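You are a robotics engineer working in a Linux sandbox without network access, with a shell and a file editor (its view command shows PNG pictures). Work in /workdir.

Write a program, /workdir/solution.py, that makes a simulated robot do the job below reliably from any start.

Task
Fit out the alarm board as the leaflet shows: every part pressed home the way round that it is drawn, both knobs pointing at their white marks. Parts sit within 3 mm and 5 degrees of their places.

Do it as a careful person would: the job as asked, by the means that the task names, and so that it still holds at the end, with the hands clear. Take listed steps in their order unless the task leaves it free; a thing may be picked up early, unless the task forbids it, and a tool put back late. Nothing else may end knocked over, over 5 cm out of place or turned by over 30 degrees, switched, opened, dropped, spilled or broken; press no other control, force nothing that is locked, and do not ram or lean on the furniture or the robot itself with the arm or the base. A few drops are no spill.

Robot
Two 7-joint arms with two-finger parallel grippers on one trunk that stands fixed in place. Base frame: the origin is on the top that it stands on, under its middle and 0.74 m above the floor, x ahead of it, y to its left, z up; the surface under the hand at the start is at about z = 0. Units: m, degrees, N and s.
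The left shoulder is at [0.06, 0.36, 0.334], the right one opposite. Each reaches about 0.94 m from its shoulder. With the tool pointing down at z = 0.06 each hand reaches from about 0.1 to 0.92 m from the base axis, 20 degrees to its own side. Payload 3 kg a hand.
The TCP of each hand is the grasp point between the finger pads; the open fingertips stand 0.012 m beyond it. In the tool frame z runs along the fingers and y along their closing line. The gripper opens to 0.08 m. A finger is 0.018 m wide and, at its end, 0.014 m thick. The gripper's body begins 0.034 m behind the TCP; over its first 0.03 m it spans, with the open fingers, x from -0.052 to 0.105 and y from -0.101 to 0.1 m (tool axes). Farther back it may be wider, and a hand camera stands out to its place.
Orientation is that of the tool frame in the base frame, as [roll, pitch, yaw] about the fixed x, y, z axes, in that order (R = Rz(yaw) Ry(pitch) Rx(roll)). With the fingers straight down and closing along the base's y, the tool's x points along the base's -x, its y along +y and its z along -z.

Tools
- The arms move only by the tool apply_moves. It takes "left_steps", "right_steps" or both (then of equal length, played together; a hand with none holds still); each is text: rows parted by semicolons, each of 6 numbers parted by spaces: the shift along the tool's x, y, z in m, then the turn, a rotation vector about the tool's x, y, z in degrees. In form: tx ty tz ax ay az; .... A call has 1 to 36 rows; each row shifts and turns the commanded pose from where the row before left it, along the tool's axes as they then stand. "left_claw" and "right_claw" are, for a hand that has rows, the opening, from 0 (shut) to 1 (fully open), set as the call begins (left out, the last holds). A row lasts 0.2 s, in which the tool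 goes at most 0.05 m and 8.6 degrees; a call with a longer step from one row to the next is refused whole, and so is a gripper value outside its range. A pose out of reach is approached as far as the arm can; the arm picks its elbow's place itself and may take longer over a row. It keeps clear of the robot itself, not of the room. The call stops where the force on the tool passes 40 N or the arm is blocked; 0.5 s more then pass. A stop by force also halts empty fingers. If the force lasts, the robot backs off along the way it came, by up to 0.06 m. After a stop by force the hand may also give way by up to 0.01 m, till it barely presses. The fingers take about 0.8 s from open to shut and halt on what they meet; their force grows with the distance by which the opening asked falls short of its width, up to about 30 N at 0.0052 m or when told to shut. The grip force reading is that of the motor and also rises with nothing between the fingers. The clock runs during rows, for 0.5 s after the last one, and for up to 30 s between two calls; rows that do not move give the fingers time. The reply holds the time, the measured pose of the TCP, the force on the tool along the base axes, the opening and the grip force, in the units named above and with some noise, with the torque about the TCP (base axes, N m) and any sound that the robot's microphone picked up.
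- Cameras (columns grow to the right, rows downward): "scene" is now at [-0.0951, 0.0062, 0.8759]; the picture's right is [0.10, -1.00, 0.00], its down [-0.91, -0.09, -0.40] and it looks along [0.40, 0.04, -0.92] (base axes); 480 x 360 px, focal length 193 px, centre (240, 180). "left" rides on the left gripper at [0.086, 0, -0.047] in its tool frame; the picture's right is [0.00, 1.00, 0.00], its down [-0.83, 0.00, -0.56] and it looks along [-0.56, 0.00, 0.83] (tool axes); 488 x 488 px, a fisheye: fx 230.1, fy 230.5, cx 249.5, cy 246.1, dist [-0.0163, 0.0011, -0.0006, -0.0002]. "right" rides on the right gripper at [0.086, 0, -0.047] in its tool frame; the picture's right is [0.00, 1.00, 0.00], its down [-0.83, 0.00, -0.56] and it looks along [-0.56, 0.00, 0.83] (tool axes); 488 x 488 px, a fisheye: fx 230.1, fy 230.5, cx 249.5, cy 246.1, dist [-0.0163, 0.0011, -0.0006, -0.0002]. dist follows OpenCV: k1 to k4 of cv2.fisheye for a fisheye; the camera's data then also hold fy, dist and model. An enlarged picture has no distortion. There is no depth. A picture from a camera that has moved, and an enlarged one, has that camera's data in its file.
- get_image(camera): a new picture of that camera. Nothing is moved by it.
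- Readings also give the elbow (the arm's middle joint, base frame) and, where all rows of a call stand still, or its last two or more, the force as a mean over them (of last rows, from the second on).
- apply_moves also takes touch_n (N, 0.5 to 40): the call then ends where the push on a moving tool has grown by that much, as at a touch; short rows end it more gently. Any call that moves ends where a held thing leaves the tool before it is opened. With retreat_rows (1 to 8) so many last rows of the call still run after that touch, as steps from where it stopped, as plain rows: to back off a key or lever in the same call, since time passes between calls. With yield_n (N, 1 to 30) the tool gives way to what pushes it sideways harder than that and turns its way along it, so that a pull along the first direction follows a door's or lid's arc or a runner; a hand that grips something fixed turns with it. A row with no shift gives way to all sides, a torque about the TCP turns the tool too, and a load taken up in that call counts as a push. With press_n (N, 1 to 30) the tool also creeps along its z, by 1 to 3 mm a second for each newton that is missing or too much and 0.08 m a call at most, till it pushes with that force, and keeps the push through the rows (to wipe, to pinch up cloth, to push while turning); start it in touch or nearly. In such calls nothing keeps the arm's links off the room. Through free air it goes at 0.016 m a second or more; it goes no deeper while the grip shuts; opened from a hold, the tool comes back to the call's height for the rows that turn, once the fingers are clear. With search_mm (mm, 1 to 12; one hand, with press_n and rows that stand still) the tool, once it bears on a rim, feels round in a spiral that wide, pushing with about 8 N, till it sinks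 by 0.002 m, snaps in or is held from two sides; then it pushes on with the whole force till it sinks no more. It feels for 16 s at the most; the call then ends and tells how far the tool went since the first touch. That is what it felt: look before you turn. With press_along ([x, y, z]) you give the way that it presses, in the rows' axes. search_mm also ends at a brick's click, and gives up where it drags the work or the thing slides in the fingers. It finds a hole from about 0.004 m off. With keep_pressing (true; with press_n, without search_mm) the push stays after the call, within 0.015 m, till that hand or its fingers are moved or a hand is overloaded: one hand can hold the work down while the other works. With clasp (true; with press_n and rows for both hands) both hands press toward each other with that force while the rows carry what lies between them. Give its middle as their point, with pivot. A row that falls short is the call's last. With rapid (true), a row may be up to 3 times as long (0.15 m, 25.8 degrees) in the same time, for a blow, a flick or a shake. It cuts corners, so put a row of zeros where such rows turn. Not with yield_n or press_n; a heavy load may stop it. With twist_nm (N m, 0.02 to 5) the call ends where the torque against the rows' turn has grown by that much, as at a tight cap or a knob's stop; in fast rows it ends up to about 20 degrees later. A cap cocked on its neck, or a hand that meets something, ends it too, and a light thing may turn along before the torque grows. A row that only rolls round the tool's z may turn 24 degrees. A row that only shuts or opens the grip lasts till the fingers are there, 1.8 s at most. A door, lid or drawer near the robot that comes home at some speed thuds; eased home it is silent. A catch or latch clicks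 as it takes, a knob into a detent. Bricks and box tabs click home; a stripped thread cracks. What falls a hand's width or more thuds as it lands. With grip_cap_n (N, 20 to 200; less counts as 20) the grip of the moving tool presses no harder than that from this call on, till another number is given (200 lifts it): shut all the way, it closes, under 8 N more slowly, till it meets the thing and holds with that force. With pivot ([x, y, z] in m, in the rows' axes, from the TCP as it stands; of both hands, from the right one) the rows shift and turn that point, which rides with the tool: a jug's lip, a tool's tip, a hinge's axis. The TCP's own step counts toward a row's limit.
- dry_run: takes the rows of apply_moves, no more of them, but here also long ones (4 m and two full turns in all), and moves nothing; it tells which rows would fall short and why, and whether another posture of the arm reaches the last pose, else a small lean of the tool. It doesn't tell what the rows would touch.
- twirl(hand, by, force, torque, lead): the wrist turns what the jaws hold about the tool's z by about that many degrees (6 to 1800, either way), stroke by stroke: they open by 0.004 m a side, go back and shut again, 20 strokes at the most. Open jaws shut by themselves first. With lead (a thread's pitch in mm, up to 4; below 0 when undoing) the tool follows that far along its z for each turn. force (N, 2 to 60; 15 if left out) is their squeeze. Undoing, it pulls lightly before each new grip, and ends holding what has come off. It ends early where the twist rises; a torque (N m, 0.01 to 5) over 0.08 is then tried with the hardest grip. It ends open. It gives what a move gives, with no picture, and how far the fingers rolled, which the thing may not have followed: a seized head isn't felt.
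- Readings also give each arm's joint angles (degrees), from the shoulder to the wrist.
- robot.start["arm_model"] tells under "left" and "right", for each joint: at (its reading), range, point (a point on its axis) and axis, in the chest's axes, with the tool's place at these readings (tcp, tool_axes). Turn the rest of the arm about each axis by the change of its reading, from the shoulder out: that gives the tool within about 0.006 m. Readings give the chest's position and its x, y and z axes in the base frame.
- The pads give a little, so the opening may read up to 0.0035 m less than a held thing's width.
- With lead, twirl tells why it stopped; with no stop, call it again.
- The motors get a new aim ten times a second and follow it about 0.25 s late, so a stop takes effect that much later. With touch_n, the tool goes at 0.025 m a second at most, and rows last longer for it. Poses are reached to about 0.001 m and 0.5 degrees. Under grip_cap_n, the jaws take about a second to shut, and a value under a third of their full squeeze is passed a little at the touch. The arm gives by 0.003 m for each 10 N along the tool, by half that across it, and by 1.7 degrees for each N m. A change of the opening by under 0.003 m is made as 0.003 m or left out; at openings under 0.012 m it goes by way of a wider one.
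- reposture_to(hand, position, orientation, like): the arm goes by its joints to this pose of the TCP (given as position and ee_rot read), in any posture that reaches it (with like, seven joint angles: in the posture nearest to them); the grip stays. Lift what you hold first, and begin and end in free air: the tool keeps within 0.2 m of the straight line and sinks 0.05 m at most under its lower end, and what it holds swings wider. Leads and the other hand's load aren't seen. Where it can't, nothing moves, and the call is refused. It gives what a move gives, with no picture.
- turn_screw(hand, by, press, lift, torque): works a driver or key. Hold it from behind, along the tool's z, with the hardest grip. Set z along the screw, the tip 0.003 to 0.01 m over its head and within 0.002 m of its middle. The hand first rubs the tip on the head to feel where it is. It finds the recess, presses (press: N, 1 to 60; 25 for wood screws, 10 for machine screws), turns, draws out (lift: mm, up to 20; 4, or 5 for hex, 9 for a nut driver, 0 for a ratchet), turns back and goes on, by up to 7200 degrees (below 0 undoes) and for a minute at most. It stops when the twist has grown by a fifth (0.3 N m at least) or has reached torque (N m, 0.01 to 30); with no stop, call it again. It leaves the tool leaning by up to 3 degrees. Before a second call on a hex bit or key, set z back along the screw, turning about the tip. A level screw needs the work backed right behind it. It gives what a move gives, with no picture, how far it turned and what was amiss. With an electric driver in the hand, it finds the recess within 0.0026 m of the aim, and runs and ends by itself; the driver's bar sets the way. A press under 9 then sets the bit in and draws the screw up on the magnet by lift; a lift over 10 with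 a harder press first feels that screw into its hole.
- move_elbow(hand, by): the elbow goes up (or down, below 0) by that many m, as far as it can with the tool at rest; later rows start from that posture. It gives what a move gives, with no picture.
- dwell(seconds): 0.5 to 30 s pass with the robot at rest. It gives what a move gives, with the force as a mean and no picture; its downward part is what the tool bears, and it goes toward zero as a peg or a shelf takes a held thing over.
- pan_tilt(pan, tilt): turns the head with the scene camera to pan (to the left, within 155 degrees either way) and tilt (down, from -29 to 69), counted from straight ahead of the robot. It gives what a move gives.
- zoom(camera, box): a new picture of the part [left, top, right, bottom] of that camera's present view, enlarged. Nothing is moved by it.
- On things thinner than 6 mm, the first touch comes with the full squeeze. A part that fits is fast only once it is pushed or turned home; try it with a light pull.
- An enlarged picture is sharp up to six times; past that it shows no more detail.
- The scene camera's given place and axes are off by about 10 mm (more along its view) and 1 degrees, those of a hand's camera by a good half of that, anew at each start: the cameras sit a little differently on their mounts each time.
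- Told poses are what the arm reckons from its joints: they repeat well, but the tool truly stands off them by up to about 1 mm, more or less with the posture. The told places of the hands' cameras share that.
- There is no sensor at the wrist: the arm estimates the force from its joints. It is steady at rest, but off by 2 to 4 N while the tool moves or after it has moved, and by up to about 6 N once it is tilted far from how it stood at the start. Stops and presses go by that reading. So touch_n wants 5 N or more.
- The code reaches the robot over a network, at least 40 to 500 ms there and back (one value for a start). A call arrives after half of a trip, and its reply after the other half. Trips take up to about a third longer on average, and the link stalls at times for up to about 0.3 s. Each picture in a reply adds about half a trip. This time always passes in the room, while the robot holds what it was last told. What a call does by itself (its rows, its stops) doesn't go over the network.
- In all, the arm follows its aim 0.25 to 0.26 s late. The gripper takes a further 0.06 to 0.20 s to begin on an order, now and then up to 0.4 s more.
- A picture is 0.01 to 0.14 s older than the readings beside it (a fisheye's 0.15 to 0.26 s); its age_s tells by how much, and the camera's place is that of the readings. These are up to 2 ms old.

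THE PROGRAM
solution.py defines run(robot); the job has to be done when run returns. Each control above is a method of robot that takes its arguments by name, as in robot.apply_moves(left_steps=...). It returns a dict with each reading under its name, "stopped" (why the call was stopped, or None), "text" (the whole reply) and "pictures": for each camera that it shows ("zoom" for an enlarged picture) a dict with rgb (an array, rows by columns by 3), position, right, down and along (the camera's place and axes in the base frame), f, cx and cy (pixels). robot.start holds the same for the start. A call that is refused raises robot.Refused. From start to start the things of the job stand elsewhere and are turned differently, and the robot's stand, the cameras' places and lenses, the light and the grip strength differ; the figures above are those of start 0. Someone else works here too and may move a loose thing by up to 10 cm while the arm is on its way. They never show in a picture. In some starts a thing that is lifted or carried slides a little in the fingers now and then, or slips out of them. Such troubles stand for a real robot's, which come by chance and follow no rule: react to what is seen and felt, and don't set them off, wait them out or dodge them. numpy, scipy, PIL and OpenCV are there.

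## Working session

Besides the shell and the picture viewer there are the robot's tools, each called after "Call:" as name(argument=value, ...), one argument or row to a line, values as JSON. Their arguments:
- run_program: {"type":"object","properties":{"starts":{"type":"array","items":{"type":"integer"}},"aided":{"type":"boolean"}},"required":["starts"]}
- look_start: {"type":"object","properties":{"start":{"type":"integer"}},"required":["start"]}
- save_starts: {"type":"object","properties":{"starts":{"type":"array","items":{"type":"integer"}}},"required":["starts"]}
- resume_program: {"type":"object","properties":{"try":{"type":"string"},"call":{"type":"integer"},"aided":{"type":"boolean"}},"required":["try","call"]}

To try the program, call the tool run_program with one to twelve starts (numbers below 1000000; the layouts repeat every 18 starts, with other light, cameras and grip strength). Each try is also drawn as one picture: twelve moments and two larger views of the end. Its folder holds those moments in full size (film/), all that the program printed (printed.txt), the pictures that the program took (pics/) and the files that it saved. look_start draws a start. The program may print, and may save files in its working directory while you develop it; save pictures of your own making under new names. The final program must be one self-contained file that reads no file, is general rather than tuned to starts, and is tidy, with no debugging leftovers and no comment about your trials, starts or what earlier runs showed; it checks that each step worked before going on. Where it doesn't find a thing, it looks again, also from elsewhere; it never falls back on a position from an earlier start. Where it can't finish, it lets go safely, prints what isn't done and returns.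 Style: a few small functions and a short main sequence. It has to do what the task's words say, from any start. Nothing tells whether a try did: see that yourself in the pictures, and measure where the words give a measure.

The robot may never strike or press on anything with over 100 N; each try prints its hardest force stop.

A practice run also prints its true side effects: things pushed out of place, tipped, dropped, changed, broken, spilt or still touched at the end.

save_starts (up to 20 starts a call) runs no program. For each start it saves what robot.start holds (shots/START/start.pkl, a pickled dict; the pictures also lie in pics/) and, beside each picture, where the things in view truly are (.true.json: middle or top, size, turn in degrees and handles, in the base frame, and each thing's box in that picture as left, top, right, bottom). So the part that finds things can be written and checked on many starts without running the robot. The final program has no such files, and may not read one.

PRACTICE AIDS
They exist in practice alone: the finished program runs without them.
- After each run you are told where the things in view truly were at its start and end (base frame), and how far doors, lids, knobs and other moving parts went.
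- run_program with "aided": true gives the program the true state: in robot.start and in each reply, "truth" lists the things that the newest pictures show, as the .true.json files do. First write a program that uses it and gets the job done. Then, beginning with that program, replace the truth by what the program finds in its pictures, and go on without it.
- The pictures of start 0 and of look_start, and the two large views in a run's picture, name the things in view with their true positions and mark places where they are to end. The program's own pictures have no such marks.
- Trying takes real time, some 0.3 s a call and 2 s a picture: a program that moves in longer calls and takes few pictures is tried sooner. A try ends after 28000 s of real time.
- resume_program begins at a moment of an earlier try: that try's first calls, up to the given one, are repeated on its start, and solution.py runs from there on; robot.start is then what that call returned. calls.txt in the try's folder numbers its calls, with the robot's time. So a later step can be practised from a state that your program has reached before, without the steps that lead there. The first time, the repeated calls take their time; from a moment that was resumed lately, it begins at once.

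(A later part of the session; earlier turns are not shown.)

```bash
cd /workdir && sed -n 560,1020p solution.py
```

```text
def crispness(shape, pose, views, others):
    """How much of a shape's edges the pictures show, less what they lack of them, against its own girth."""
    total = 0.0
    for view in views:
        index, pixels, across, colours, _ = outline(shape, pose, view, others)
        if len(index):
            offsets, quality = find_edges(view, pixels, across, colours, 8)
            near = (quality * np.exp(-0.5 * (offsets / (0.4 * MM * view.scale)) ** 2)).max(1)
            total += (near / (near + 0.1) - 0.5) @ np.linalg.norm(shape.edges[index, 1], axis=1) / (6 * shape.radius)
    return total / len(views)


def polish(shape, pose, views, spread):
    """The pose nearby, within a spread in mm and degrees, at which the colours agree best, and its score."""
    random, spread = np.random.default_rng(0), metric(spread)
    mean = np.zeros(6)
    for width in np.geomspace(spread, 0.1 * spread, 12):
        steps = mean + width * random.normal(size=(160, 6))
        scores = match(shape, nudge(shape, pose, steps), views, blur=width[0]) - 0.003 * ((steps / spread) ** 2).sum(1)
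        mean = steps[np.argsort(-scores)[:8]].mean(0)
    poses = nudge(shape, pose, mean[None])
    return poses[0], match(shape, poses, views)[0]


def likely_spots(shape, spots, views, most):
    """Those spots at which the colours of the shape stand out most from their surroundings."""
    _, colours, weights = shape.pattern((0, 0, 3))
    mix = np.bincount(colours, np.abs(weights), len(COLOURS)) * (np.array(COLOURS) != "pale")
    response = np.zeros(len(spots))
    for view in views:
        share = sum(np.float32(weight / 255) * layer for weight, layer in zip(mix, view.maps))
        near, far = (cv2.blur(share, (int(k * shape.radius * view.scale),) * 2) for k in (1.1, 3))
        pixels = view.pixels(spots + shape.centre[2] * UP)
        inside = view.shows(pixels)
        column, row = pixels[inside].astype(int).T
        response[inside] = np.maximum(response[inside], (near - far)[row, column])
    best = np.argsort(-response)[:most]
    return spots[best[response[best] > 0.2 * response.max(initial=0.01)]]


def upended(up):
    """The turn that brings a side of a thing to the top."""
    axis = np.cross(up, UP)
    return twist(np.r_[0, 0, 0, np.arccos(np.clip(up[2], -1, 1)) * (unit(axis) if axis.any() else np.eye(3)[0])])


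def resting(shape, attitude):
    """The shape in that attitude, standing on the origin with its middle above it."""
    return shift(*-apply(attitude, shape.centre)[:2], -lowest(attitude, shape.corners)) @ attitude


def search(shape, views, spots, spread, ups=(UP,), yaws=None, most=400, keep=4, terrain=None):
    """The best (pose, score) pairs for a shape that rests over one of the spots with one of the given sides up."""
    spots = likely_spots(shape, spots, views, most)
    yaws = yaws or range(0, 360, 10 if shape.radius > 0.03 else 20)
    turns = [resting(shape, turn("z", yaw) @ upended(up)) for up in ups for yaw in yaws]
    poses = np.tile(turns, (len(spots), 1, 1))
    poses[:, :3, 3] += np.repeat(spots, len(turns), 0)
    poses = poses[np.argsort(-match(shape, poses, views, spread[0] * MM, sparse=6))[:len(poses) // 12 + 1]]
    poses = poses[terrain.admits(shape, poses)] if terrain else poses
    scores, found = match(shape, poses, views, 0.7 * spread[0] * MM) + 0.04 * poses[:, 2, 2], []
    middles = poses[:, :3, :3] @ shape.centre + poses[:, :3, 3]
    while len(found) < keep and scores.max(initial=0) > 0.1:
        best = scores.argmax()
        found.append(polish(shape, poses[best], views, spread))
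        near = np.linalg.norm(middles - middles[best], axis=1) < shape.radius
        alike = (poses[:, :3, :3] * poses[best, :3, :3]).sum((1, 2)) > 2.2
        scores = np.where(near & alike, 0, scores - 0.06 * near)
    return sorted(found, key=lambda pair: -pair[1])


def grid(middle, reach, step, z=0.0):
    """Spots on a level grid."""
    x, y = (m + np.arange(-r, r + step / 2, step) for m, r in zip(middle, np.broadcast_to(reach, 2)))
    return np.stack(np.meshgrid(x, y, [z], indexing="ij"), -1).reshape(-1, 3)


# ---------------------------------------------------------------- arm kinematics

# The joint angles within which the elbow stays up and the wrist is not flipped.
PLAIN = np.array([[-125, -80, -80, 0, -100, -30, -360], [125, 99, 80, 180, 100, 130, 360]])


def spins(axis, angles):
    cross = np.cross(np.eye(3), axis)
    return np.eye(3) + np.sin(angles)[:, None, None] * cross + (1 - np.cos(angles))[:, None, None] * cross @ cross


def angle_about(axis, a, b):
    """The turn about an axis that takes a toward b."""
    return np.arctan2(np.cross(a, b) @ axis, (a * b).sum(-1) - (a @ axis) * (b @ axis))


def two_turns(first, second, a, b, branch):
    """The turns about two square axes that together take a to b; nan where there are none."""
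    between = (b @ first)[..., None] * first + (a @ second)[..., None] * second
    rest = (a * a).sum(-1) - (between * between).sum(-1)
    between = between + (branch * np.sqrt(np.where(rest < 0, np.nan, rest)))[:, None] * np.cross(first, second)
    return angle_about(first, between, b), angle_about(second, a, between)


class Kinematics:
    """Forward and inverse kinematics of one arm, for many postures at once. Joint angles are in radians."""

    def __init__(self, start, side):
        model, chest = start["arm_model"][side], np.array(start["chest position"])
        self.rest, self.limits = np.radians(model["at"]), np.radians(np.clip(np.transpose(model["range"]), *PLAIN))
        self.points, self.axes = np.array(model["point"]) + chest, unit(np.array(model["axis"]))
        self.tool = frame(np.array(model["tool_axes"]).T, model["tcp"] + chest)

    def forward(self, q):
        """For rows of joint angles: the tool's poses, and the middles of balls that cover the arm from the elbow on."""
        T, points, axes = np.tile(np.eye(4), (len(q), 1, 1)), [], []
        for point, axis, change in zip(self.points, self.axes, (q - self.rest).T):
            points.append(T[:, :3, :3] @ point + T[:, :3, 3])
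            axes.append(T[:, :3, :3] @ axis)
            T[:, :3, :3] = T[:, :3, :3] @ spins(axis, change)
            T[:, :3, 3] = points[-1] - T[:, :3, :3] @ point
        T = T @ self.tool
        balls = [points[3] + part * (points[4] - points[3]) + side * 0.06 * axes[3 if part < 0.5 else 5]
                 for part in (0, 0.35, 0.7, 1) for side in (-1, 1)]
        return T, np.stack(balls + [points[6] - back * T[:, :3, 2] for back in (-0.02, 0.07, 0.13)], 1)

    def postures(self, pose):
        """Rows of joint angles that reach a pose, found for each degree of the last joint."""
        (shoulder, _, _, elbow, wrist, _, hand), axes = self.points, self.axes
        last, wrist_branch, shoulder_branch = (grid.ravel() for grid in np.meshgrid(
            np.arange(*self.limits[:, 6], np.radians(1)) - self.rest[6], (-1, 1), (-1, 1)))
        whole = pose @ inverse(self.tool)
        seen = spins(axes[6], last) @ (apply(inverse(whole), shoulder) - hand) + hand - wrist
        fore, upper = wrist - elbow, shoulder - elbow
        squares = fore @ fore, upper @ upper
        cosine = (sum(squares) - (seen * seen).sum(1)) / (2 * np.sqrt(np.prod(squares)))
        bent = angle_about(axes[3], fore, upper)
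        bend = bent - np.sign(bent) * np.arccos(np.where(np.abs(cosine) < 0.985, cosine, np.nan))
        lower = [bend, *two_turns(axes[4], axes[5], seen, spins(axes[3], -bend) @ upper - fore, wrist_branch), last]
        R = whole[:3, :3]
        for axis, change in zip(axes[:2:-1], lower[::-1]):
            R = R @ spins(axis, -change)
        swing, lean = two_turns(axes[0], axes[1], axes[2], R @ axes[2], shoulder_branch)
        roll = angle_about(axes[2], axes[1], spins(axes[1], -lean) @ spins(axes[0], -swing) @ R @ axes[1])
        q = (np.array([swing, lean, roll, *lower]).T + self.rest - self.limits[0]) % (2 * np.pi) + self.limits[0]
        return q[((q > self.limits[0] + 0.06) & (q < self.limits[1] - 0.06)).all(1)]

    def strain(self, q):
        """How awkward postures are: near a joint's limit, or with the elbow or the wrist swung out."""
        gap = np.minimum(q - self.limits[0], self.limits[1] - q)
        near = np.maximum(0, 1 - gap / np.radians([20, 20, 20, 12, 20, 20, 25]))
        return (near ** 2 + [0.03, 0, 0.25, 0, 0.08, 0, 0.01] * q ** 2).sum(1)


# ---------------------------------------------------------------- what stands where, and the room around it

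CORNER, CELLS = np.array([-0.3, -1.1]), np.array([1300, 2200])  # where the height map begins, and its size in mm
GAP = 2.5 * MM  # how far each finger stands off a part before it closes
GRAIN = 0.05 * MM  # the unit in which heights are stored


def lattice(x, y, z, step):
    """Points all over a box that is given by its spans in mm."""
    spans = (np.linspace(a, b, int(np.ceil((b - a) / step)) + 1) for a, b in (x, y, z))
    points = np.array(list(itertools.product(*spans)))
    return points[((points == points.min(0)) | (points == points.max(0))).any(1)] * MM


FINGER_POINTS = np.r_[lattice((-9, 9), (0.6, 17.5), (-6, 12), 3), lattice((-11, 11), (3, 23.5), (-14, -6), 5),
                      lattice((-11, 11), (3, 29.5), (-34, -14), 7)]
HAND_POINTS = np.r_[lattice((-20, 20), (-96, 96), (-42, -34), 8), lattice((-26, 26), (-102, 102), (-105, -42), 13),
                    lattice((-51.5, -26), (-16, 16), (-92, -44.5), 8), lattice((26, 96), (-20, 20), (-64, -51), 8),
                    lattice((80, 105), (-20, 20), (-95, -64), 10)]


def finger_points(width):
    """Points all over the fingers, from where they hold something of that width to where they have let go of it."""
    points = FINGER_POINTS + [0, width / 2, 0]
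    return np.r_[points, points * [1, -1, 1]]


class Terrain:
    """The height of everything on the table, on a grid of 1 mm."""

    def __init__(self, ground, things):
        heights = np.zeros_like(ground)
        for points in sorted((apply(pose, points) for shape, pose in things for _, points in shape.solids),
                             key=lambda points: points[:, 2].max()):
            corners = cv2.convexHull(((points[:, :2] - CORNER)[:, ::-1] / MM * 16).astype(np.int32))
            cv2.fillConvexPoly(heights, corners, float(points[:, 2].max()), shift=4)
        self.maps = {0: np.uint16(np.maximum(heights, ground) / GRAIN + 0.5)}
        coarse = cv2.dilate(self.maps[0], np.ones((11, 11), np.uint8))[::10, ::10] * np.float32(GRAIN)
        self.surroundings = np.lib.stride_tricks.sliding_window_view(np.pad(coarse, 10, "edge"), (21, 21))

    def height(self, points, margin=0):
        """The highest ground within a margin (mm) around points; with a margin below 0, the lowest."""
        if margin not in self.maps:
            form = cv2.MORPH_ELLIPSE if abs(margin) < 8 else cv2.MORPH_RECT
            disc = cv2.getStructuringElement(form, (2 * abs(margin) + 1,) * 2)
            self.maps[margin] = (cv2.dilate if margin > 0 else cv2.erode)(self.maps[0], disc)
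        return self.maps[margin][self.cells(points, 1)] * np.float32(GRAIN)

    def cells(self, points, size):
        return tuple(((points[..., k] - CORNER[k]) / (size * MM) + 0.5).astype(int).clip(0, CELLS[k] // size - 1)
                     for k in (0, 1))

    def clearance(self, tools, points, margins):
        """For each margin and each pose of the tool, the least height of points of the hand above the ground."""
        tools, points = np.float32(tools), np.float32(points)
        placed = points @ tools[:, :3, :3].transpose(0, 2, 1) + tools[:, None, :3, 3]
        return np.array([(placed[..., 2] - self.height(placed, margin)).min(-1) for margin in margins])

    def admits(self, shape, poses):
        """Whether a shape can be in poses: the bulk of it must not lie under the ground."""
        core = shape.centre + 0.6 * (shape.edges[::len(shape.edges) // 24, 0] - shape.centre)
        placed = np.float32(core @ poses[:, :3, :3].transpose(0, 2, 1) + poses[:, None, :3, 3])
        return (placed[..., 2] < self.height(placed) - MM).mean(1) < 0.15

    def crowding(self, tools, width, costs):
        """Adds to the costs of poses for how tight they are with that width in the hand; infinite at a touch."""
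        costs = costs + np.where(slant(tools) < 60, 0, np.inf)
        for points, margins, heights in ((finger_points(width), (1, 2, 4), (0.3, 0.9, 1.9)),
                                         (HAND_POINTS, (5, 12, 25), (1, 3, 3))):
            for rows in batches(np.flatnonzero(costs < np.inf)):
                tight = self.clearance(tools[rows], points, margins) < np.array(heights)[:, None] * MM
                costs[rows] += np.where(tight[0], np.inf, [1.5, 0.5] @ tight[1:])
        return costs

    def headroom(self, balls):
        """For rows of balls that cover an arm, their least distance from the ground."""
        cells = self.cells(balls, 10)
        x, y = (np.float32(CORNER[k] + 0.01 * (cells[k][..., None] + np.arange(-10, 11)) - balls[..., k, None])
                for k in (0, 1))
        z = (np.float32(balls[..., 2, None, None]) - self.surroundings[cells]).clip(0)
        return np.sqrt((x[..., None] ** 2 + y[..., None, :] ** 2 + z ** 2).min((1, 2, 3))) - 0.065


class Flat(Terrain):
    """A table with nothing on it."""

    def clearance(self, tools, points, margins):
        corners = points[ConvexHull(points).vertices]
        return np.tile((tools[:, 2, :3] @ corners.T).min(1) + tools[:, 2, 3], (len(margins), 1))


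FLAT = Flat(np.zeros(CELLS, np.float32), [])


class Part:
    """A part, its place on the board, and what is known of it."""

    def __init__(self, name, x, y, z):
        self.name, self.shape, self.place = name, SHAPES[name], shift(x * MM, y * MM, z * MM)
        self.pose = self.plugged = None  # where it is; and where on the board, while it is in its socket
        self.snapped, self.presses = False, 0  # whether it was heard to snap in, and how often it was pressed again
        self.lost_at, self.mirages = None, []  # where it was last, and where it was not, though it seemed to be
        self.done = False

    @property
    def middle(self):
        return apply(self.pose, self.shape.centre)

    @property
    def pressed(self):
        """Whether it has snapped in, or has been pressed so often that it must have."""
        return self.snapped or self.presses > 2

    def doubt(self, pose):
        """How often it has seemed to be near a pose, and was not."""
        return sum(np.linalg.norm(apply(pose, self.shape.centre) - spot) < 0.015 for spot in self.mirages)


class World:
    """What is known of the table and the things on it."""

    def __init__(self):
        self.parts = [Part(*place) for place in PLACES]
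        self.fixtures = {}
        self.ground = np.zeros(CELLS, np.float32)
        self.bare = np.zeros((0, 3))

    def things(self, without=None):
        """Shapes and poses of all that is known, but for one part or fixture."""
        for part in self.parts:
            if part.plugged is not None:
                part.pose = self.fixtures[BOARD] @ part.plugged
        return ([(shape, pose) for shape, pose in self.fixtures.items() if shape is not without]
                + [(part.shape, part.pose) for part in self.parts if part.pose is not None and part is not without])

    def terrain(self, without=None):
        return Terrain(self.ground, [(TRUNK, np.eye(4)), *self.things(without)])

    def assembly(self, without):
        """The heights of the board alone, with the parts that are in it."""
        parts = [(part.shape, part.pose) for part in self.parts if part.plugged is not None and part is not without]
        return Terrain(np.zeros_like(self.ground), [(BOARD, self.fixtures[BOARD]), *parts])

    def seats(self, part):
        """The poses in which a part is home."""
        ways = SYMMETRY.get(part.name, 1)
        return np.array([self.fixtures[BOARD] @ part.place @ turn("z", 360 * k / ways) for k in range(ways)])

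    def misfit(self, part):
        """How a part lies against the nearest of its seats: aside and too high (m), tipped and turned (degrees)."""
        offset = min((inverse(seat) @ part.pose for seat in self.seats(part)), key=angle)
        turned = 0 if part.name == "siren" else np.degrees(rotvec(offset)[2])
        return np.linalg.norm(offset[:2, 3]), offset[2, 3], slant(offset @ DOWN), turned

    def put(self, part, pose):
        """Notes where a part is. One that is in its socket goes along with the board from now on."""
        part.pose, part.plugged, part.lost_at = pose, None, pose[:3, 3]
        aside, high, tipped, turned = self.misfit(part)
        if aside < 2.5 * MM and high < 4 * MM and tipped < 8 and (abs(turned) < 20 or part.name == "knob"):
            part.plugged = inverse(self.fixtures[BOARD]) @ pose
        elif part.snapped and np.linalg.norm(part.middle - apply(self.seats(part)[0], part.shape.centre)) < 8 * MM:
            part.plugged = part.place  # what has snapped in is fast, and must not be lifted


# ---------------------------------------------------------------- an arm with its gripper and camera

LIFT = 0.055  # the height from which a hand comes straight down
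GIVE = 0.3 * MM  # how far the arm yields to one newton
NEAR = 3.5 * MM  # how far from its aim the tool may be read though it got there
STILL = np.zeros((1, 6))


class Trouble(Exception):
    """A step did not work."""


class NoWay(Trouble):
    """An arm cannot get to a posture."""


def enlarge(robot, camera, box):
    return robot.zoom(camera=camera, box=[int(edge) for edge in box])["pictures"]["zoom"]


def raised(tool, height):
    """The tool drawn back as steeply as it can be without its fingers moving sideways."""
    return shift(*height * unit(UP - tool[2, 1] * tool[:3, 1])) @ tool


class Arm:
    """One arm: where it is, what it holds, how it gets somewhere and what its camera sees."""

    def __init__(self, robot, side):
        self.robot, self.side, self.kinematics = robot, side, Kinematics(robot.start, side)
        self.part = self.held = None  # what it holds, and where in the tool's frame
        self.read(robot.start)
        self.lens = robot.start["pictures"][side]
        self.camera = inverse(self.pose) @ camera_pose(self.lens)
        self.mounts = [self.camera[:3, 3].copy()]  # where the camera is in the tool's frame, by each picture
        self.correction, self.table_colour = np.eye(4), None
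        y = self.kinematics.points[0, 1]
        self.parking = shift(0.36, y, 0.55) @ DOWN
        self.other_shoulder = np.array([[0.06, side - y, 0.334] for side in (-0.06, 0.06)])

    def read(self, reply, aim=None):
        """Takes in a reply. Where the tool got to its aim, that is more exact than the reading."""
        attitude = Rotation.from_euler("xyz", reply[self.side + "_ee_rot"], degrees=True)
        self.pose = frame(attitude.as_matrix(), reply[self.side + "_position"])
        if aim is not None and not reply["stopped"]:
            if distance(aim, self.pose) < NEAR and angle(inverse(aim) @ self.pose) < 1.5:
                self.pose = aim
        self.joints, self.width = np.radians(reply[self.side + "_joint angles"]), reply[self.side + "_gripper_width"]
        snap, pop = (str(reply.get("heard")).rfind(sound) for sound in ("snap", "pop"))
        if self.part and snap != pop:  # a part snaps into its socket, and pops where it comes loose again
            self.part.snapped = snap > pop
        return reply

    def move(self, rows, aim=None, **options):
        options[self.side + "_steps"] = "; ".join(" ".join(f"{value:.6f}" for value in row) for row in rows)
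        return self.read(self.robot.apply_moves(**options), aim)

    def grip(self, width):
        self.move(STILL, self.pose, **{self.side + "_claw": float(np.clip(width / 0.08, 0, 1))})

    def slide(self, target, step=0.012, **options):
        """Moves the tool straight to a pose."""
        change = inverse(self.pose) @ target
        count = int(min(35, max(np.linalg.norm(change[:3, 3]) / step, angle(change) / 4))) + 1
        spin = rotvec(change) / count
        return self.move([np.r_[change[:3, 3] / count @ twist(np.r_[0, 0, 0, k * spin])[:3, :3], np.degrees(spin)]
                          for k in range(count)], target, **options)

    def arrive(self, target, **options):
        """Moves the tool straight to a pose that it should reach freely."""
        reply = self.slide(target, **options)
        if reply["stopped"] or distance(self.pose, target) > NEAR:
            raise Trouble(f"the {self.side} hand did not get through")

    def press(self, force, **options):
        """Pushes down and takes the load off again.

        Under load the arm gives way outward, so the push leans a little toward its shoulder.
        """
        up = unit(UP + 0.15 * unit((self.pose[:3, 3] - self.kinematics.points[0]) * [1, 1, 0])) @ self.pose[:3, :3]
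        reply = self.move(STILL.repeat(10, 0), press_n=force, press_along=(-up).tolist(), **options)
        load = reply[self.side + "_contact_force"][2]
        if load > 6:
            self.move(np.tile(np.r_[up * GIVE * (load - 3) / 2, 0, 0, 0], (2, 1)))

    def room(self, balls, terrain):
        """For rows of balls that cover the arm, their least distance from the ground and the other shoulder."""
        apart = np.linalg.norm(balls[:, :, None] - self.other_shoulder, axis=3).min((1, 2))
        return np.minimum(terrain.headroom(balls), apart - 0.145)

    def reach(self, pose, terrain, like=None):
        """The cost of the best posture for a pose, infinite if there is none, and its joint angles."""
        options = self.kinematics.postures(pose)
        costs = self.kinematics.strain(options) + (0 if like is None else ((options - like) ** 2).sum(1))
        best = np.argsort(costs)[:90:3]
        if not len(best):
            return np.inf, None
        room = self.room(self.kinematics.forward(options[best])[1], terrain)
        costs = costs[best] + np.where(room < 0, np.inf, np.maximum(0, 1 - room / 0.04))
        return costs.min(), options[best[costs.argmin()]]

    def reach_down(self, pose, terrain):
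        """The same for a pose that is approached from above; the joint angles are those up there."""
        cost, low = self.reach(pose, terrain)
        if cost > 2.5 or terrain.clearance([raised(pose, LIFT)], HAND_POINTS, [5]) < 0:
            return np.inf, None
        more, high = self.reach(raised(pose, LIFT), terrain, low)
        return (cost + more if more < cost + 1 else np.inf), high

    def route(self, goal, terrain, lift, band):
        """Postures on a way to a goal that is kept up by lift, and within a band across the middle of the table."""
        first, last = self.kinematics.forward(np.array([self.joints, goal]))[0][:, :3, 3]
        count = int(max(np.linalg.norm(last - first) / 0.18, np.abs(goal - self.joints).max() / 1.2)) + 1
        stops = []
        for share in np.linspace(0, 1, count + 1):
            between, point = self.joints + share * (goal - self.joints), first + share * (last - first)
            pose = self.kinematics.forward(between[None])[0][0]
            height = max(point[2], min(first[2], last[2]) + lift)
            pose[:3, 3] = np.clip(point[0], 0.38 - band, 0.38 + band), point[1], height
            if 0 < share < 1 or np.linalg.norm(pose[:3, 3] - point) > 0.01:
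                cost, joints = self.reach(pose, terrain, between)
                stops.append(joints if cost < np.inf else between)
        return [*stops, goal]

    def risk(self, stops, terrain):
        """A cost for the stretches of a route that come close to something; infinite if it would touch."""
        path = np.concatenate([np.linspace(a, b, int(np.abs(b - a).max() / 0.025) + 2)
                               for a, b in zip([self.joints, *stops], stops)])
        tools, balls = self.kinematics.forward(path)
        load = apply(self.held, self.part.shape.corners) if self.part else np.zeros((0, 3))
        gaps = terrain.clearance(tools, np.r_[HAND_POINTS, finger_points(self.width), load], (3, 9, 20))
        touching, *close = (gaps < [[0.003], [0.008], [0.014]]) | (self.room(balls, terrain) < [[-0.008], [0], [0.01]])
        return np.inf if touching[touching.argmin():].any() else np.sum(close)

    def travel(self, goal, terrain, detour=True):
        """Takes the arm to a posture by the safest of several routes, if need be by way of its parking place."""
        ways = list(itertools.product((0, 0.03, 0.07, 0.14, 0.26), (1, 0.1, 0.03)))
        for _ in range(4):
            routes = [self.route(goal, terrain, *way) for way in ways]
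            risks = [self.risk(stops, terrain) + 40 * lift + len(stops) for stops, (lift, _) in zip(routes, ways)]
            if min(risks, default=np.inf) == np.inf:
                break
            try:
                for joints in routes[np.argmin(risks)]:
                    self.swing(joints)
```

```bash
cd /workdir && sed -n 1020,1450p solution.py
```

```text
                    self.swing(joints)
                return
            except self.robot.Refused:
                ways = [way for way, risk in zip(ways, risks) if risk > min(risks)]
        if not detour:
            raise NoWay(f"the {self.side} arm found no way")
        self.park(terrain)
        self.travel(goal, terrain, False)

    def swing(self, joints):
        """Takes the arm straight to a posture."""
        pose = self.kinematics.forward(joints[None])[0][0]
        attitude = Rotation.from_matrix(pose[:3, :3]).as_euler("xyz", degrees=True)
        reply = self.robot.reposture_to(hand=self.side, position=pose[:3, 3].tolist(), orientation=attitude.tolist(),
                                        like=np.degrees(joints).tolist())
        if self.read(reply, pose)["stopped"]:
            raise Trouble(f"the {self.side} arm was stopped on its way")

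    def park(self, terrain):
        if distance(self.pose, self.parking) > 0.01:
            options = self.kinematics.postures(self.parking)
            self.travel(options[self.kinematics.strain(options).argmin()], terrain, False)

    def picture(self, point, radius):
        """An enlarged view of what lies within a radius of a point."""
        self.read(self.robot.dwell(seconds=0.5))
        seen = apply(inverse(self.pose @ self.correction @ self.camera), point)
        half = int(np.clip(self.lens["f"] * np.arctan(radius / np.linalg.norm(seen)), 41, 140))
        middle = self.lens["f"] * np.arccos(unit(seen)[2]) * unit(seen[:2]) + [self.lens["cx"], self.lens["cy"]]
        column, row = np.clip(middle, half, len(self.lens["rgb"]) - half).astype(int)
        picture = enlarge(self.robot, self.side, [column - half, row - half, column + half, row + half])
        self.mounts.append(apply(inverse(self.pose), picture["position"]))
        self.camera[:3, 3] = np.median(self.mounts, 0)
        self.pose[:3, 3] = picture["position"] - self.pose[:3, :3] @ self.camera[:3, 3]
        fingers = [(FINGER, self.pose @ turn("z", way) @ shift(0, self.width / 2)) for way in (0, 180)]
        view = View(picture, seen[2], self.pose, fingers).correct(self.correction)
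        return view if self.table_colour is None else view.balance(self.table_colour)


# ---------------------------------------------------------------- finding things

SIDES = np.r_[np.eye(3), -np.eye(3)]
FLIPS = np.c_[np.zeros((24, 3)), Rotation.create_group("O").as_rotvec()]
SLANTS = unit(np.array([up for up in itertools.product((-1.0, 0.0, 1.0), repeat=3) if 0 < np.abs(up).sum() < 3]))


class Head:
    """The scene camera."""

    def __init__(self, robot):
        robot.pan_tilt(pan=0, tilt=62)
        self.robot, self.correction, self.calibrated = robot, np.eye(4), False
        self.whole = View(robot.get_image(camera="scene")["pictures"]["scene"], 1.0)
        self.table_colour = self.whole.colour_at(grid((0.14, 0), (0.05, 0.2), 0.01))

    def picture(self, points, zoom):
        """A view of the area that some points span, pieced together from enlarged pictures."""
        size = self.whole.size
        pixels, tile = self.whole.correct(self.correction).pixels(points).clip(0, size), size // zoom
        counts = np.ceil(np.ptp(pixels, axis=0) / tile).astype(int)
        corner = np.clip((pixels.min(0) + pixels.max(0) - counts * tile) / 2, 0, size - counts * tile).astype(int)
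        tiles = [[enlarge(self.robot, "scene", np.r_[corner + tile * (i, j), corner + tile * (i + 1, j + 1)])
                  for i in range(counts[0])] for j in range(counts[1])]
        rgb = np.vstack([np.hstack([picture["rgb"] for picture in row]) for row in tiles])
        return View({**tiles[0][0], "rgb": rgb}, 0.95).correct(self.correction).balance(self.table_colour)


def map_ground(world, view):
    """Finds the bare table, the walls at its far and right edges, and the cloths on it."""
    spots = grid(CORNER + CELLS * MM / 2, CELLS * MM / 2 - MM, 2 * MM)
    pixels, size = view.pixels(spots), tuple(CELLS // 2)
    masks = (view.shows(pixels) & (view.resembles(pixels, COLOURS.index(name)) > 0.5) for name in ("table", "cloth"))
    table, cloth = (np.uint8(broad(mask.reshape(size), 3)) for mask in masks)
    far, (right, left) = np.flatnonzero(table.sum(1) > 100)[-1], np.flatnonzero(table.sum(0) > 60)[[0, -1]]
    heights = np.where(cloth, np.minimum(0.014 + MM * cv2.distanceTransform(cloth, cv2.DIST_L2, 3), 0.035), 0)
    heights[:, left + 20:], heights[far - 5:], heights[:, :right + 5] = 0.035, 2, 2
    world.ground = heights.astype(np.float32).repeat(2, 0).repeat(2, 1)
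    world.bare = spots[cv2.erode(table, np.ones((9, 9))).ravel() > 0][::20]


def find_fixtures(world, view):
    """Finds the leaflet, the board and the trays."""
    for shape in (LEAFLET, BOARD, *TRAYS):
        if shape is LEAFLET:
            spots, yaws = grid((0.62, 0), (0.2, 0.45), 0.012), range(-120, -59, 5)
        else:
            spots, yaws = grid((0.36, 0), (0.26, 0.6), 0.012), None
        found = search(shape, [view], spots, [10, 10, 4, 0.3, 0.3, 5], yaws=yaws, most=2500)
        if not found or found[0][1] < 0.3:
            raise Trouble("the leaflet, the board or a tray is not to be seen")
        pose = found[0][0]
        if shape is not LEAFLET:
            poses = [pose, pose @ turn("z", 180)] + ([world.fixtures[shape]] if shape in world.fixtures else [])
            fits = [fit(shape, pose, [view], [8, 8, 5, 0.3, 0.3, 3], blurs=(8, 5, 3, 2)) for pose in poses]
            pose = max(fits, key=lambda pair: pair[1] + match(shape, pair[0][None], [view])[0])[0]
        world.fixtures[shape] = level(pose)
        view.discount(shape, world.fixtures[shape])


def overview(job):
    """Finds the large things with the scene camera."""
    job.use(None)
    view = job.head.picture(grid((0.45, 0), (0.45, 0.9), 0.15), 2)
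    map_ground(job.world, view)
    find_fixtures(job.world, view)


def refit(world, shape, views, blurs):
    """Fits the board or a tray anew, near where it was. Gives its pose in these views, or None."""
    pose, share = fit(shape, world.fixtures[shape], views, [3, 3, 1, 0.3, 0.3, 1], world.things(without=shape), blurs)
    if share > 0.5:
        world.fixtures[shape] = level(pose)
        return pose


def floor_spots(terrain, middle, reach, step):
    """Spots on the table, the trays and the board."""
    spots = grid(middle, reach, step)
    spots[:, 2] = terrain.height(spots, -8)
    return spots[spots[:, 2] < 0.015]


def glimpses(part, view, spots, others):
    """Places where a view may show a part: how much speaks for each, how well its colours agree, and the pose."""
    shape = part.shape
    for ups, keep in (([UP], 4), (SIDES[SIDES[:, 2] < 1], 5)):
        for pose, _ in search(shape, [view], spots, [3, 3, 3, 15, 15, 15], ups, most=600, keep=keep):
            pose, share = fit(shape, pose, [view], [2, 2, 2, 8, 8, 8], others, (2, 1, 1))
            score = match(shape, pose[None], [view])[0]
            if score * share > 0.22 and part.doubt(pose) < 2:
                weight = score * share * evidence(shape, pose, [view], others) * shape.radius ** 2
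                yield min(weight, 3.1e-5) if part.doubt(pose) else weight, score, pose


def find_parts(world, view, parts):
    """Looks for parts all over a view. The clearest are taken first, so that nothing is taken for two parts."""
    for part in parts:
        part.pose = None
    others = world.things()
    for shape, pose in others:
        view.discount(shape, pose, *((0.3, False) if shape is BOARD or shape in TRAYS else ()))
    spots = floor_spots(world.terrain(), (0.39, 0), (0.31, 0.75), 4 * MM)
    spots = spots[view.shows(view.pixels(spots))]
    for least in (9e-5, 3e-5):
        found = [(*row, shape) for shape, part in {part.shape: part for part in parts if part.pose is None}.items()
                 for row in glimpses(part, view, spots, others) if row[0] > least]
        for _, score, pose, shape in sorted(found, key=lambda row: -row[0]):
            part = next((part for part in parts if part.shape is shape and part.pose is None), None)
            if part and match(shape, pose[None], [view])[0] > 0.85 * score:
                part.pose = pose
                view.discount(shape, pose)


def survey(job):
    """Finds everything anew with the scene camera."""
    overview(job)
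    world = job.world
    view = job.head.picture(grid((0.33, 0), (0.28, 0.6), 0.04), 6)
    for shape in (BOARD, *TRAYS):
        refit(world, shape, [view], (6, 4, 2, 1.5, 1))
    find_parts(world, view, [part for part in world.parts if part.plugged is None])


def comb(job, part):
    """Looks for a part all over the board: in its socket, between other things and on top of them."""
    world, views = job.world, []
    for _ in range(2):
        views.append(look(job, apply(world.fixtures[BOARD], 0.02 * UP), 0.125, 0.2, views))
    if refit(world, BOARD, views, (4, 2, 1, 0.5)) is not None:
        guesses = perched(part.shape, world.fixtures[BOARD], views, world.assembly(without=part), 0.12)
        crisp, pose = locate(world, part, views, [world.seats(part)[0], *guesses])
        if crisp > 0.3 and part.doubt(pose) < 2:
            world.put(part, pose)


def scan(job, spot):
    """Looks for all parts that are missing around a spot, with a hand's camera."""
    view = look(job, spot * [1, 1, 0], 0.14, 0.26)
    find_parts(job.world, view, [part for part in job.world.parts if part.pose is None])


def hunt(job, part):
    """Looks for a part where it was last or behind the shoulders, then on the board, then all over the table."""
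    likely = np.array([[0.15, -0.36, 0], [0.15, 0.36, 0]] if part.lost_at is None else [part.lost_at])
    spots = sorted(floor_spots(job.world.terrain(), (0.36, 0), (0.24, 0.64), 0.16),
                   key=lambda spot: np.linalg.norm(likely - spot, axis=1).min())
    for step, subject in [*((scan, spot) for spot in likely), (comb, part), *((scan, spot) for spot in spots)]:
        with contextlib.suppress(Trouble):
            step(job, subject)
        if part.pose is not None:
            return
    part.mirages = []
    raise Trouble(f"the {part.name} is nowhere to be seen")


def look(job, point, radius, away, earlier=(), arms=None):
    """Brings a hand's camera about that far away from a point, on another side than in earlier views, for a view."""
    tools, costs = [], []
    for lean, sight, farther in itertools.product((0, -20, 20, -40), (10, 30, 45), (1, 1.25, 1.6)):
        spot = job.arms[0].camera[:3, 3] + farther * away * turn("y", -sight)[:3, 2]
        for yaw in range(0, 360, 24):
            tools.append(shift(*point) @ turn("z", yaw) @ turn("y", lean) @ DOWN @ shift(*-spot))
            costs.append(abs(lean) / 60 + abs(sight - lean - 32) / 30 + 2 * (farther - 1))
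    tools, costs, terrain = np.array(tools), np.array(costs), job.world.terrain()
    sights = unit((tools @ job.arms[0].camera)[:, :3, 3] - point)
    for view in earlier:
        costs += 4 * np.exp(-np.sum((sights - unit(view.pose[:3, 3] - point)) ** 2, 1) / 0.35)
    costs += 60 * terrain.height(point + np.linspace(0.02, 0.07, 6)[:, None, None] * sights, 4).clip(max=0.04).mean(0)
    near, far = terrain.clearance(tools, np.r_[HAND_POINTS, finger_points(0.08)], (25, 45))
    costs += np.where(near < 0.02, np.inf, far < 0.025)
    for _, arm, _, joints in job.choices(arms or job.arms, tools, costs, terrain, Arm.reach)[:3]:
        job.use(arm)
        if arm.width < 0.0785:
            arm.grip(0.08)
        with contextlib.suppress(NoWay):
            arm.travel(joints, terrain)
            return arm.picture(point, radius)
    raise Trouble("no camera gets near enough")


def neighbouring(shape, pose, views, terrain):
    """A pose, and others near it and with any side up at which the colours speak for a shape."""
    spots = floor_spots(terrain, apply(pose, shape.centre)[:2], 0.021, 3 * MM)
    return [pose] + [guess for guess, _ in search(shape, views, spots, [3, 3, 3, 15, 15, 15], SLANTS, most=100)]


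def perched(shape, pose, views, assembly, reach=0.024):
    """Poses within reach of a pose at which a shape may lie on the board, or on top of what is in it."""
    spots = grid(apply(pose, shape.centre)[:2], reach, 4 * MM)
    low, high = (assembly.height(spots, margin)[:, None] + 2 * MM for margin in (-4, 8))
    levels = np.array([14, 22, 30, 38]) * MM
    spots = (spots[:, None] + levels[:, None] * UP)[(levels > low - 6 * MM) & (levels < high + 2 * MM)]
    size = int(reach / 0.024)
    found = search(shape, views, spots, [3, 3, 3, 15, 15, 15], SLANTS, None, 150 * size, 1 + 2 * size, assembly)
    return [guess for guess, _ in found]


def flipped(shape, pose, views, others):
    """The likeliest of the poses in which the body of a shape stays where it is, but is turned over or round."""
    body = shift(*(shape.solids[0][1].min(0) + shape.solids[0][1].max(0)) / 2)
    guesses = [pose @ body @ twist(flip) @ inverse(body) for flip in FLIPS]
    return sorted(guesses, key=lambda guess: -evidence(shape, guess, views, others))[:8]


def tumbled(shape, pose, views, others):
    """The likeliest, by their edges, of the poses in which a shape stays where it is but has any attitude."""
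    turns = (turn("z", yaw) @ upended(up) @ shift(*-shape.centre) for up in SLANTS for yaw in range(0, 360, 30))
    guesses = [shift(*apply(pose, shape.centre)) @ attitude for attitude in turns]
    fits = [fit(shape, guess, views, [3, 3, 3, 15, 15, 15], others, (2.5, 1.5, 0.8)) for guess in guesses]
    return [guess for guess, _ in sorted(fits, key=lambda pair: -pair[1])[:8]]


def locate(world, part, views, guesses=()):
    """The pose, near a part's place or near guesses, that close views show best, and before it how crisply they do."""
    shape, others = part.shape, world.things(without=part)
    terrain, assembly, rated = world.terrain(without=part), world.assembly(without=part), []

    def best_of(poses):
        for guess in poses:
            pose, share = fit(shape, guess, views, [3, 3, 3, 10, 10, 10], others, (2.5, 1.5, 0.8, 0.4, 0.3))
            corners = apply(pose, shape.corners)
            share *= (corners[:, 2] - terrain.height(corners, -4).clip(max=0.014)).min() > -3 * MM
            share *= assembly.admits(shape, pose[None])[0]
            rating, crisp = share + evidence(shape, pose, views, others), crispness(shape, pose, views, others)
            rated.append((rating + crisp + 0.05 * pose[2, 2], crisp if share > 0.5 and rating > 0.8 else -1, pose))
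        return max(rated, key=lambda row: row[0])[1:]
    crisp, pose = best_of(guesses or neighbouring(shape, part.pose, views, terrain))
    for guess_from, setting in ((perched, assembly), (neighbouring, terrain), (flipped, others)):
        crisp, pose = best_of(guess_from(shape, pose, views, setting))
    for guess_from in (tumbled, flipped) if crisp < 0.3 else ():
        crisp, pose = best_of(guess_from(shape, pose, views, others))
    return crisp, pose


def settle(world, part, views):
    """Notes exactly how a part lies, by close views of it. Tells whether it is there; three views need show less."""
    crisp, pose = locate(world, part, views)
    found = crisp > (0.17 if len(views) < 3 else 0)
    if found:
        world.put(part, pose)
    return found


def examine(job, part):
    """Looks closely at a part and its surroundings from two sides, and from a third if need be."""
    world, views = job.world, []
    part.mirages.append(part.middle)
    while len(views) < 2 or not settle(world, part, views):
        if len(views) == 3:
            part.plugged = None
            raise Trouble(f"the {part.name} is not where it was")
        views.append(look(job, part.middle, part.shape.radius + 0.04, 0.14, views))
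        for shape in (BOARD, *TRAYS) if len(views) == 2 else ():
            beside = (np.abs(apply(inverse(world.fixtures[shape]), part.middle)) < shape.corners.max(0) + 0.04).all()
            if beside and refit(world, shape, views, (3, 2, 1, 0.5)) is None and part.plugged is not None:
                raise Trouble("the board is not where it was")
    if len(views) == 2:
        part.mirages.pop()
    for other in world.parts:
        loose = other is not part and other.pose is not None and other.plugged is None
        if loose and np.linalg.norm(other.middle - part.middle) < 0.06:
            settle(world, other, views)
    return views


# ---------------------------------------------------------------- calibration

def sight_board(view, guess):
    """The board's pose in a view of a camera that may sit some way off its told place."""
    poses = [polish(BOARD, guess, [view], [8, 8, 8, 1, 1, 2])[0]]
    poses += [pose for pose, _ in search(BOARD, [view], grid(guess[:2, 3], 0.048, 0.008), [7, 7, 8, 1, 1, 5], keep=2)]
    fits = [fit(BOARD, pose, [view], [5, 5, 8, 2, 2, 3], blurs=(4, 3, 2, 1, 0.5, 0.3)) for pose in poses]
    pose, share = max(fits, key=lambda pair: pair[1])
    return pose if share > 0.55 else None


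def hand_eye(sightings, board):
    """The camera's correction and the board's pose that agree best with (view, points on the board, their pixels)."""
    def poses(x):
        return twist(x[:6]), board @ twist([x[6], x[7], 0, 0, 0, x[8]])

    def misses(x):
        correction, pose = poses(x)
        return np.concatenate([x[:6] / 0.03] + [(view.correct(correction).pixels(apply(pose, points)) - pixels).ravel()
                                                / view.scale / MM for view, points, pixels in sightings])
    result = least_squares(misses, np.zeros(9), loss="soft_l1", f_scale=0.5)
    if result.fun.std() > 0.8:
        raise Trouble("the views of the board do not agree")
    return poses(result.x)


def calibrate_hand(job, arm):
    """Finds where a hand's camera sits from views of the board."""
    world, views, sightings = job.world, [], []
    marks = grid((0, 0), (0.09, 0.045), 0.045, 0.02)
    for x, y in ((0, 0), (0.04, 0), (-0.04, 0), (0, 0.02), (0, -0.02)):
        radius, away = (0.08, 0.15) if views else (0.14, 0.24)
        view = look(job, apply(world.fixtures[BOARD], [x, y, 0.02]), radius, away, views[1:], [arm])
        if not views:
            arm.table_colour = view.colour_at(world.bare)
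            view.balance(arm.table_colour)
        views.append(view)
        pose = sight_board(view, world.fixtures[BOARD])
        if pose is not None:
            pixels = view.pixels(apply(pose, marks))
            sightings.append((view, marks[view.shows(pixels)], pixels[view.shows(pixels)]))
            arm.correction, world.fixtures[BOARD] = hand_eye(sightings, level(pose))
    if len(sightings) < 4:
        raise Trouble("the board is not seen well")


def calibrate_head(job):
    """Finds where the scene camera sits from the board as the hands have seen it."""
    job.use(None)
    board = job.world.fixtures[BOARD]
    pose = sight_board(job.head.picture(grid(board[:2, 3], 0.14, 0.14), 6), board)
    if pose is None:
        raise Trouble("the board is not where it was")
    job.head.correction, job.head.calibrated = board @ inverse(pose) @ job.head.correction, True


# ---------------------------------------------------------------- choosing how to hold and where to put

LEANS = np.r_[-180, -116:117:4, 180]  # how far from upright, about the closing line, a part may be when it is set down
DEPTHS = (2.4, 3, 3.8, 5, 6.5, 8.5, 11, 14)  # how far the fingertips may reach down the gripped faces, in mm


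def grips(part, yaws, width, x, z, half, leeway):
    """Poses of the tool in a part's frame for one of its GRIPS, as the part now lies, and their costs.

    A part is best held in the middle; one that sits askew in its socket, toward its high end.
    """
    offsets = np.unique(np.linspace(-leeway, leeway, 5 if leeway > 5 else 3))
    rise = np.zeros(3) if part.plugged is None else 1.5 * part.pose[2, :3]
    spots = [(shift(x * MM, 0, z * MM) @ turn("z", yaw) @ shift(along * MM),
              0.6 * abs(along) / max(leeway, 1) + (along / 12) ** 2 - along * rise @ turn("z", yaw)[:3, 0])
             for yaw in yaws for along in offsets]
    tilts = [(turn("y", tilt) @ DOWN, 0) for tilt in range(-180, 180, 9 if yaws is ROUND else 4)]
    depths = [(shift(0, 0, (deep - half) * MM), (6 / deep) ** 2) for deep in DEPTHS if deep < half + 9]
    frames, costs = chain(spots, tilts, depths)
    frames = frames @ shift(0, 0, -12 * MM)
    tools = part.pose @ frames
    usable = (slant(tools) < 56) & (np.abs(tools[:, 2, 1]) < 0.72)
    frames, costs = frames[usable], costs[usable] + slant(tools[usable]) / 60 + 3 * tools[usable, 2, 1] ** 2
    for rows in batches(np.arange(len(frames))):
        seen = (part.shape.edges[::2, 0] - frames[rows, None, :3, 3]) @ frames[rows, :3, :3]
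        across, sideways, deep = np.moveaxis(seen, 2, 0) / MM
        blocked = (deep < -30) | ((np.abs(across) < 10) & (deep < 13) & (np.abs(sideways) > width / 2 + 0.3))
        costs[rows[blocked.any(1)]] = np.inf
    return frames, costs


def seatings(world, part, frames, width, terrain, costs):
    """For each of a part's seats and each way of holding it: the tool's pose and its cost."""
    tools = world.seats(part)[:, None] @ frames
    costs = costs + np.where(slant(tools) < 26, (slant(tools) / 14) ** 2, np.inf)
    return tools, np.array([terrain.crowding(row, width, cost) for row, cost in zip(tools, costs)])


def rests(shape, frames, width, costs, drop=0.0):
    """For each of the LEANS and each way of holding a shape: the tool's pose to set it on the origin, and its cost.

    The part will tip on till its middle is lowest. It should not tip far, and it should end as upright as can be.
    """
    poses = np.tile(np.eye(4), (len(LEANS), len(frames), 1, 1))
    for row, lean in zip(poses, LEANS):
        row[:, :3, :3] = Rotation.from_rotvec(np.radians(lean) * frames[:, :3, 1]).as_matrix()
        row[:, :2, 3], row[:, 2, 3] = -row[:, :2, :3] @ shape.centre, drop - (row[:, 2, :3] @ shape.corners.T).min(1)
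    heights = np.pad(poses[..., 2, :] @ np.r_[shape.centre, 1], ((1, 1), (0, 0)), constant_values=1)
    ends = np.arange(len(LEANS))[:, None] + np.argmin([heights[:-2], heights[1:-1], heights[2:]], 0) - 1
    for _ in range(5):
        ends = np.take_along_axis(ends, ends, 0)
    askew, tipping = ndimage.maximum_filter1d(np.abs(LEANS[ends]), 3, 0), np.abs(LEANS[ends] - LEANS[:, None])
    costs = costs + 8 + askew / 11 + 15 * (askew > 120) + tipping / 6
    tools = poses @ frames
    return tools, np.array([FLAT.crowding(row, width, cost + slant(row) / 60) for row, cost in zip(tools, costs)])


def best_grasp(job, part, terrain, grip):
    """The best way to use one of a part's GRIPS, as a list of at most one (cost, arm, posture above it, frame, width).

    Best is a hold in which the part goes straight home; next best one in which it can be stood upright.
    """
    width, (frames, costs) = grip[1] * MM, grips(part, *grip)
    costs = terrain.crowding(part.pose @ frames, width, costs)
    frames, costs = frames[costs < np.inf], costs[costs < np.inf]
    if not len(frames):
        return []
    homes, homing = seatings(job.world, part, frames, width, terrain, costs)
    laying = len(job.setbacks) + np.concatenate([rests(part.shape, frames[rows], width, costs[rows])[1].min(0)
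                                                 for rows in batches(np.arange(len(frames)))])
```

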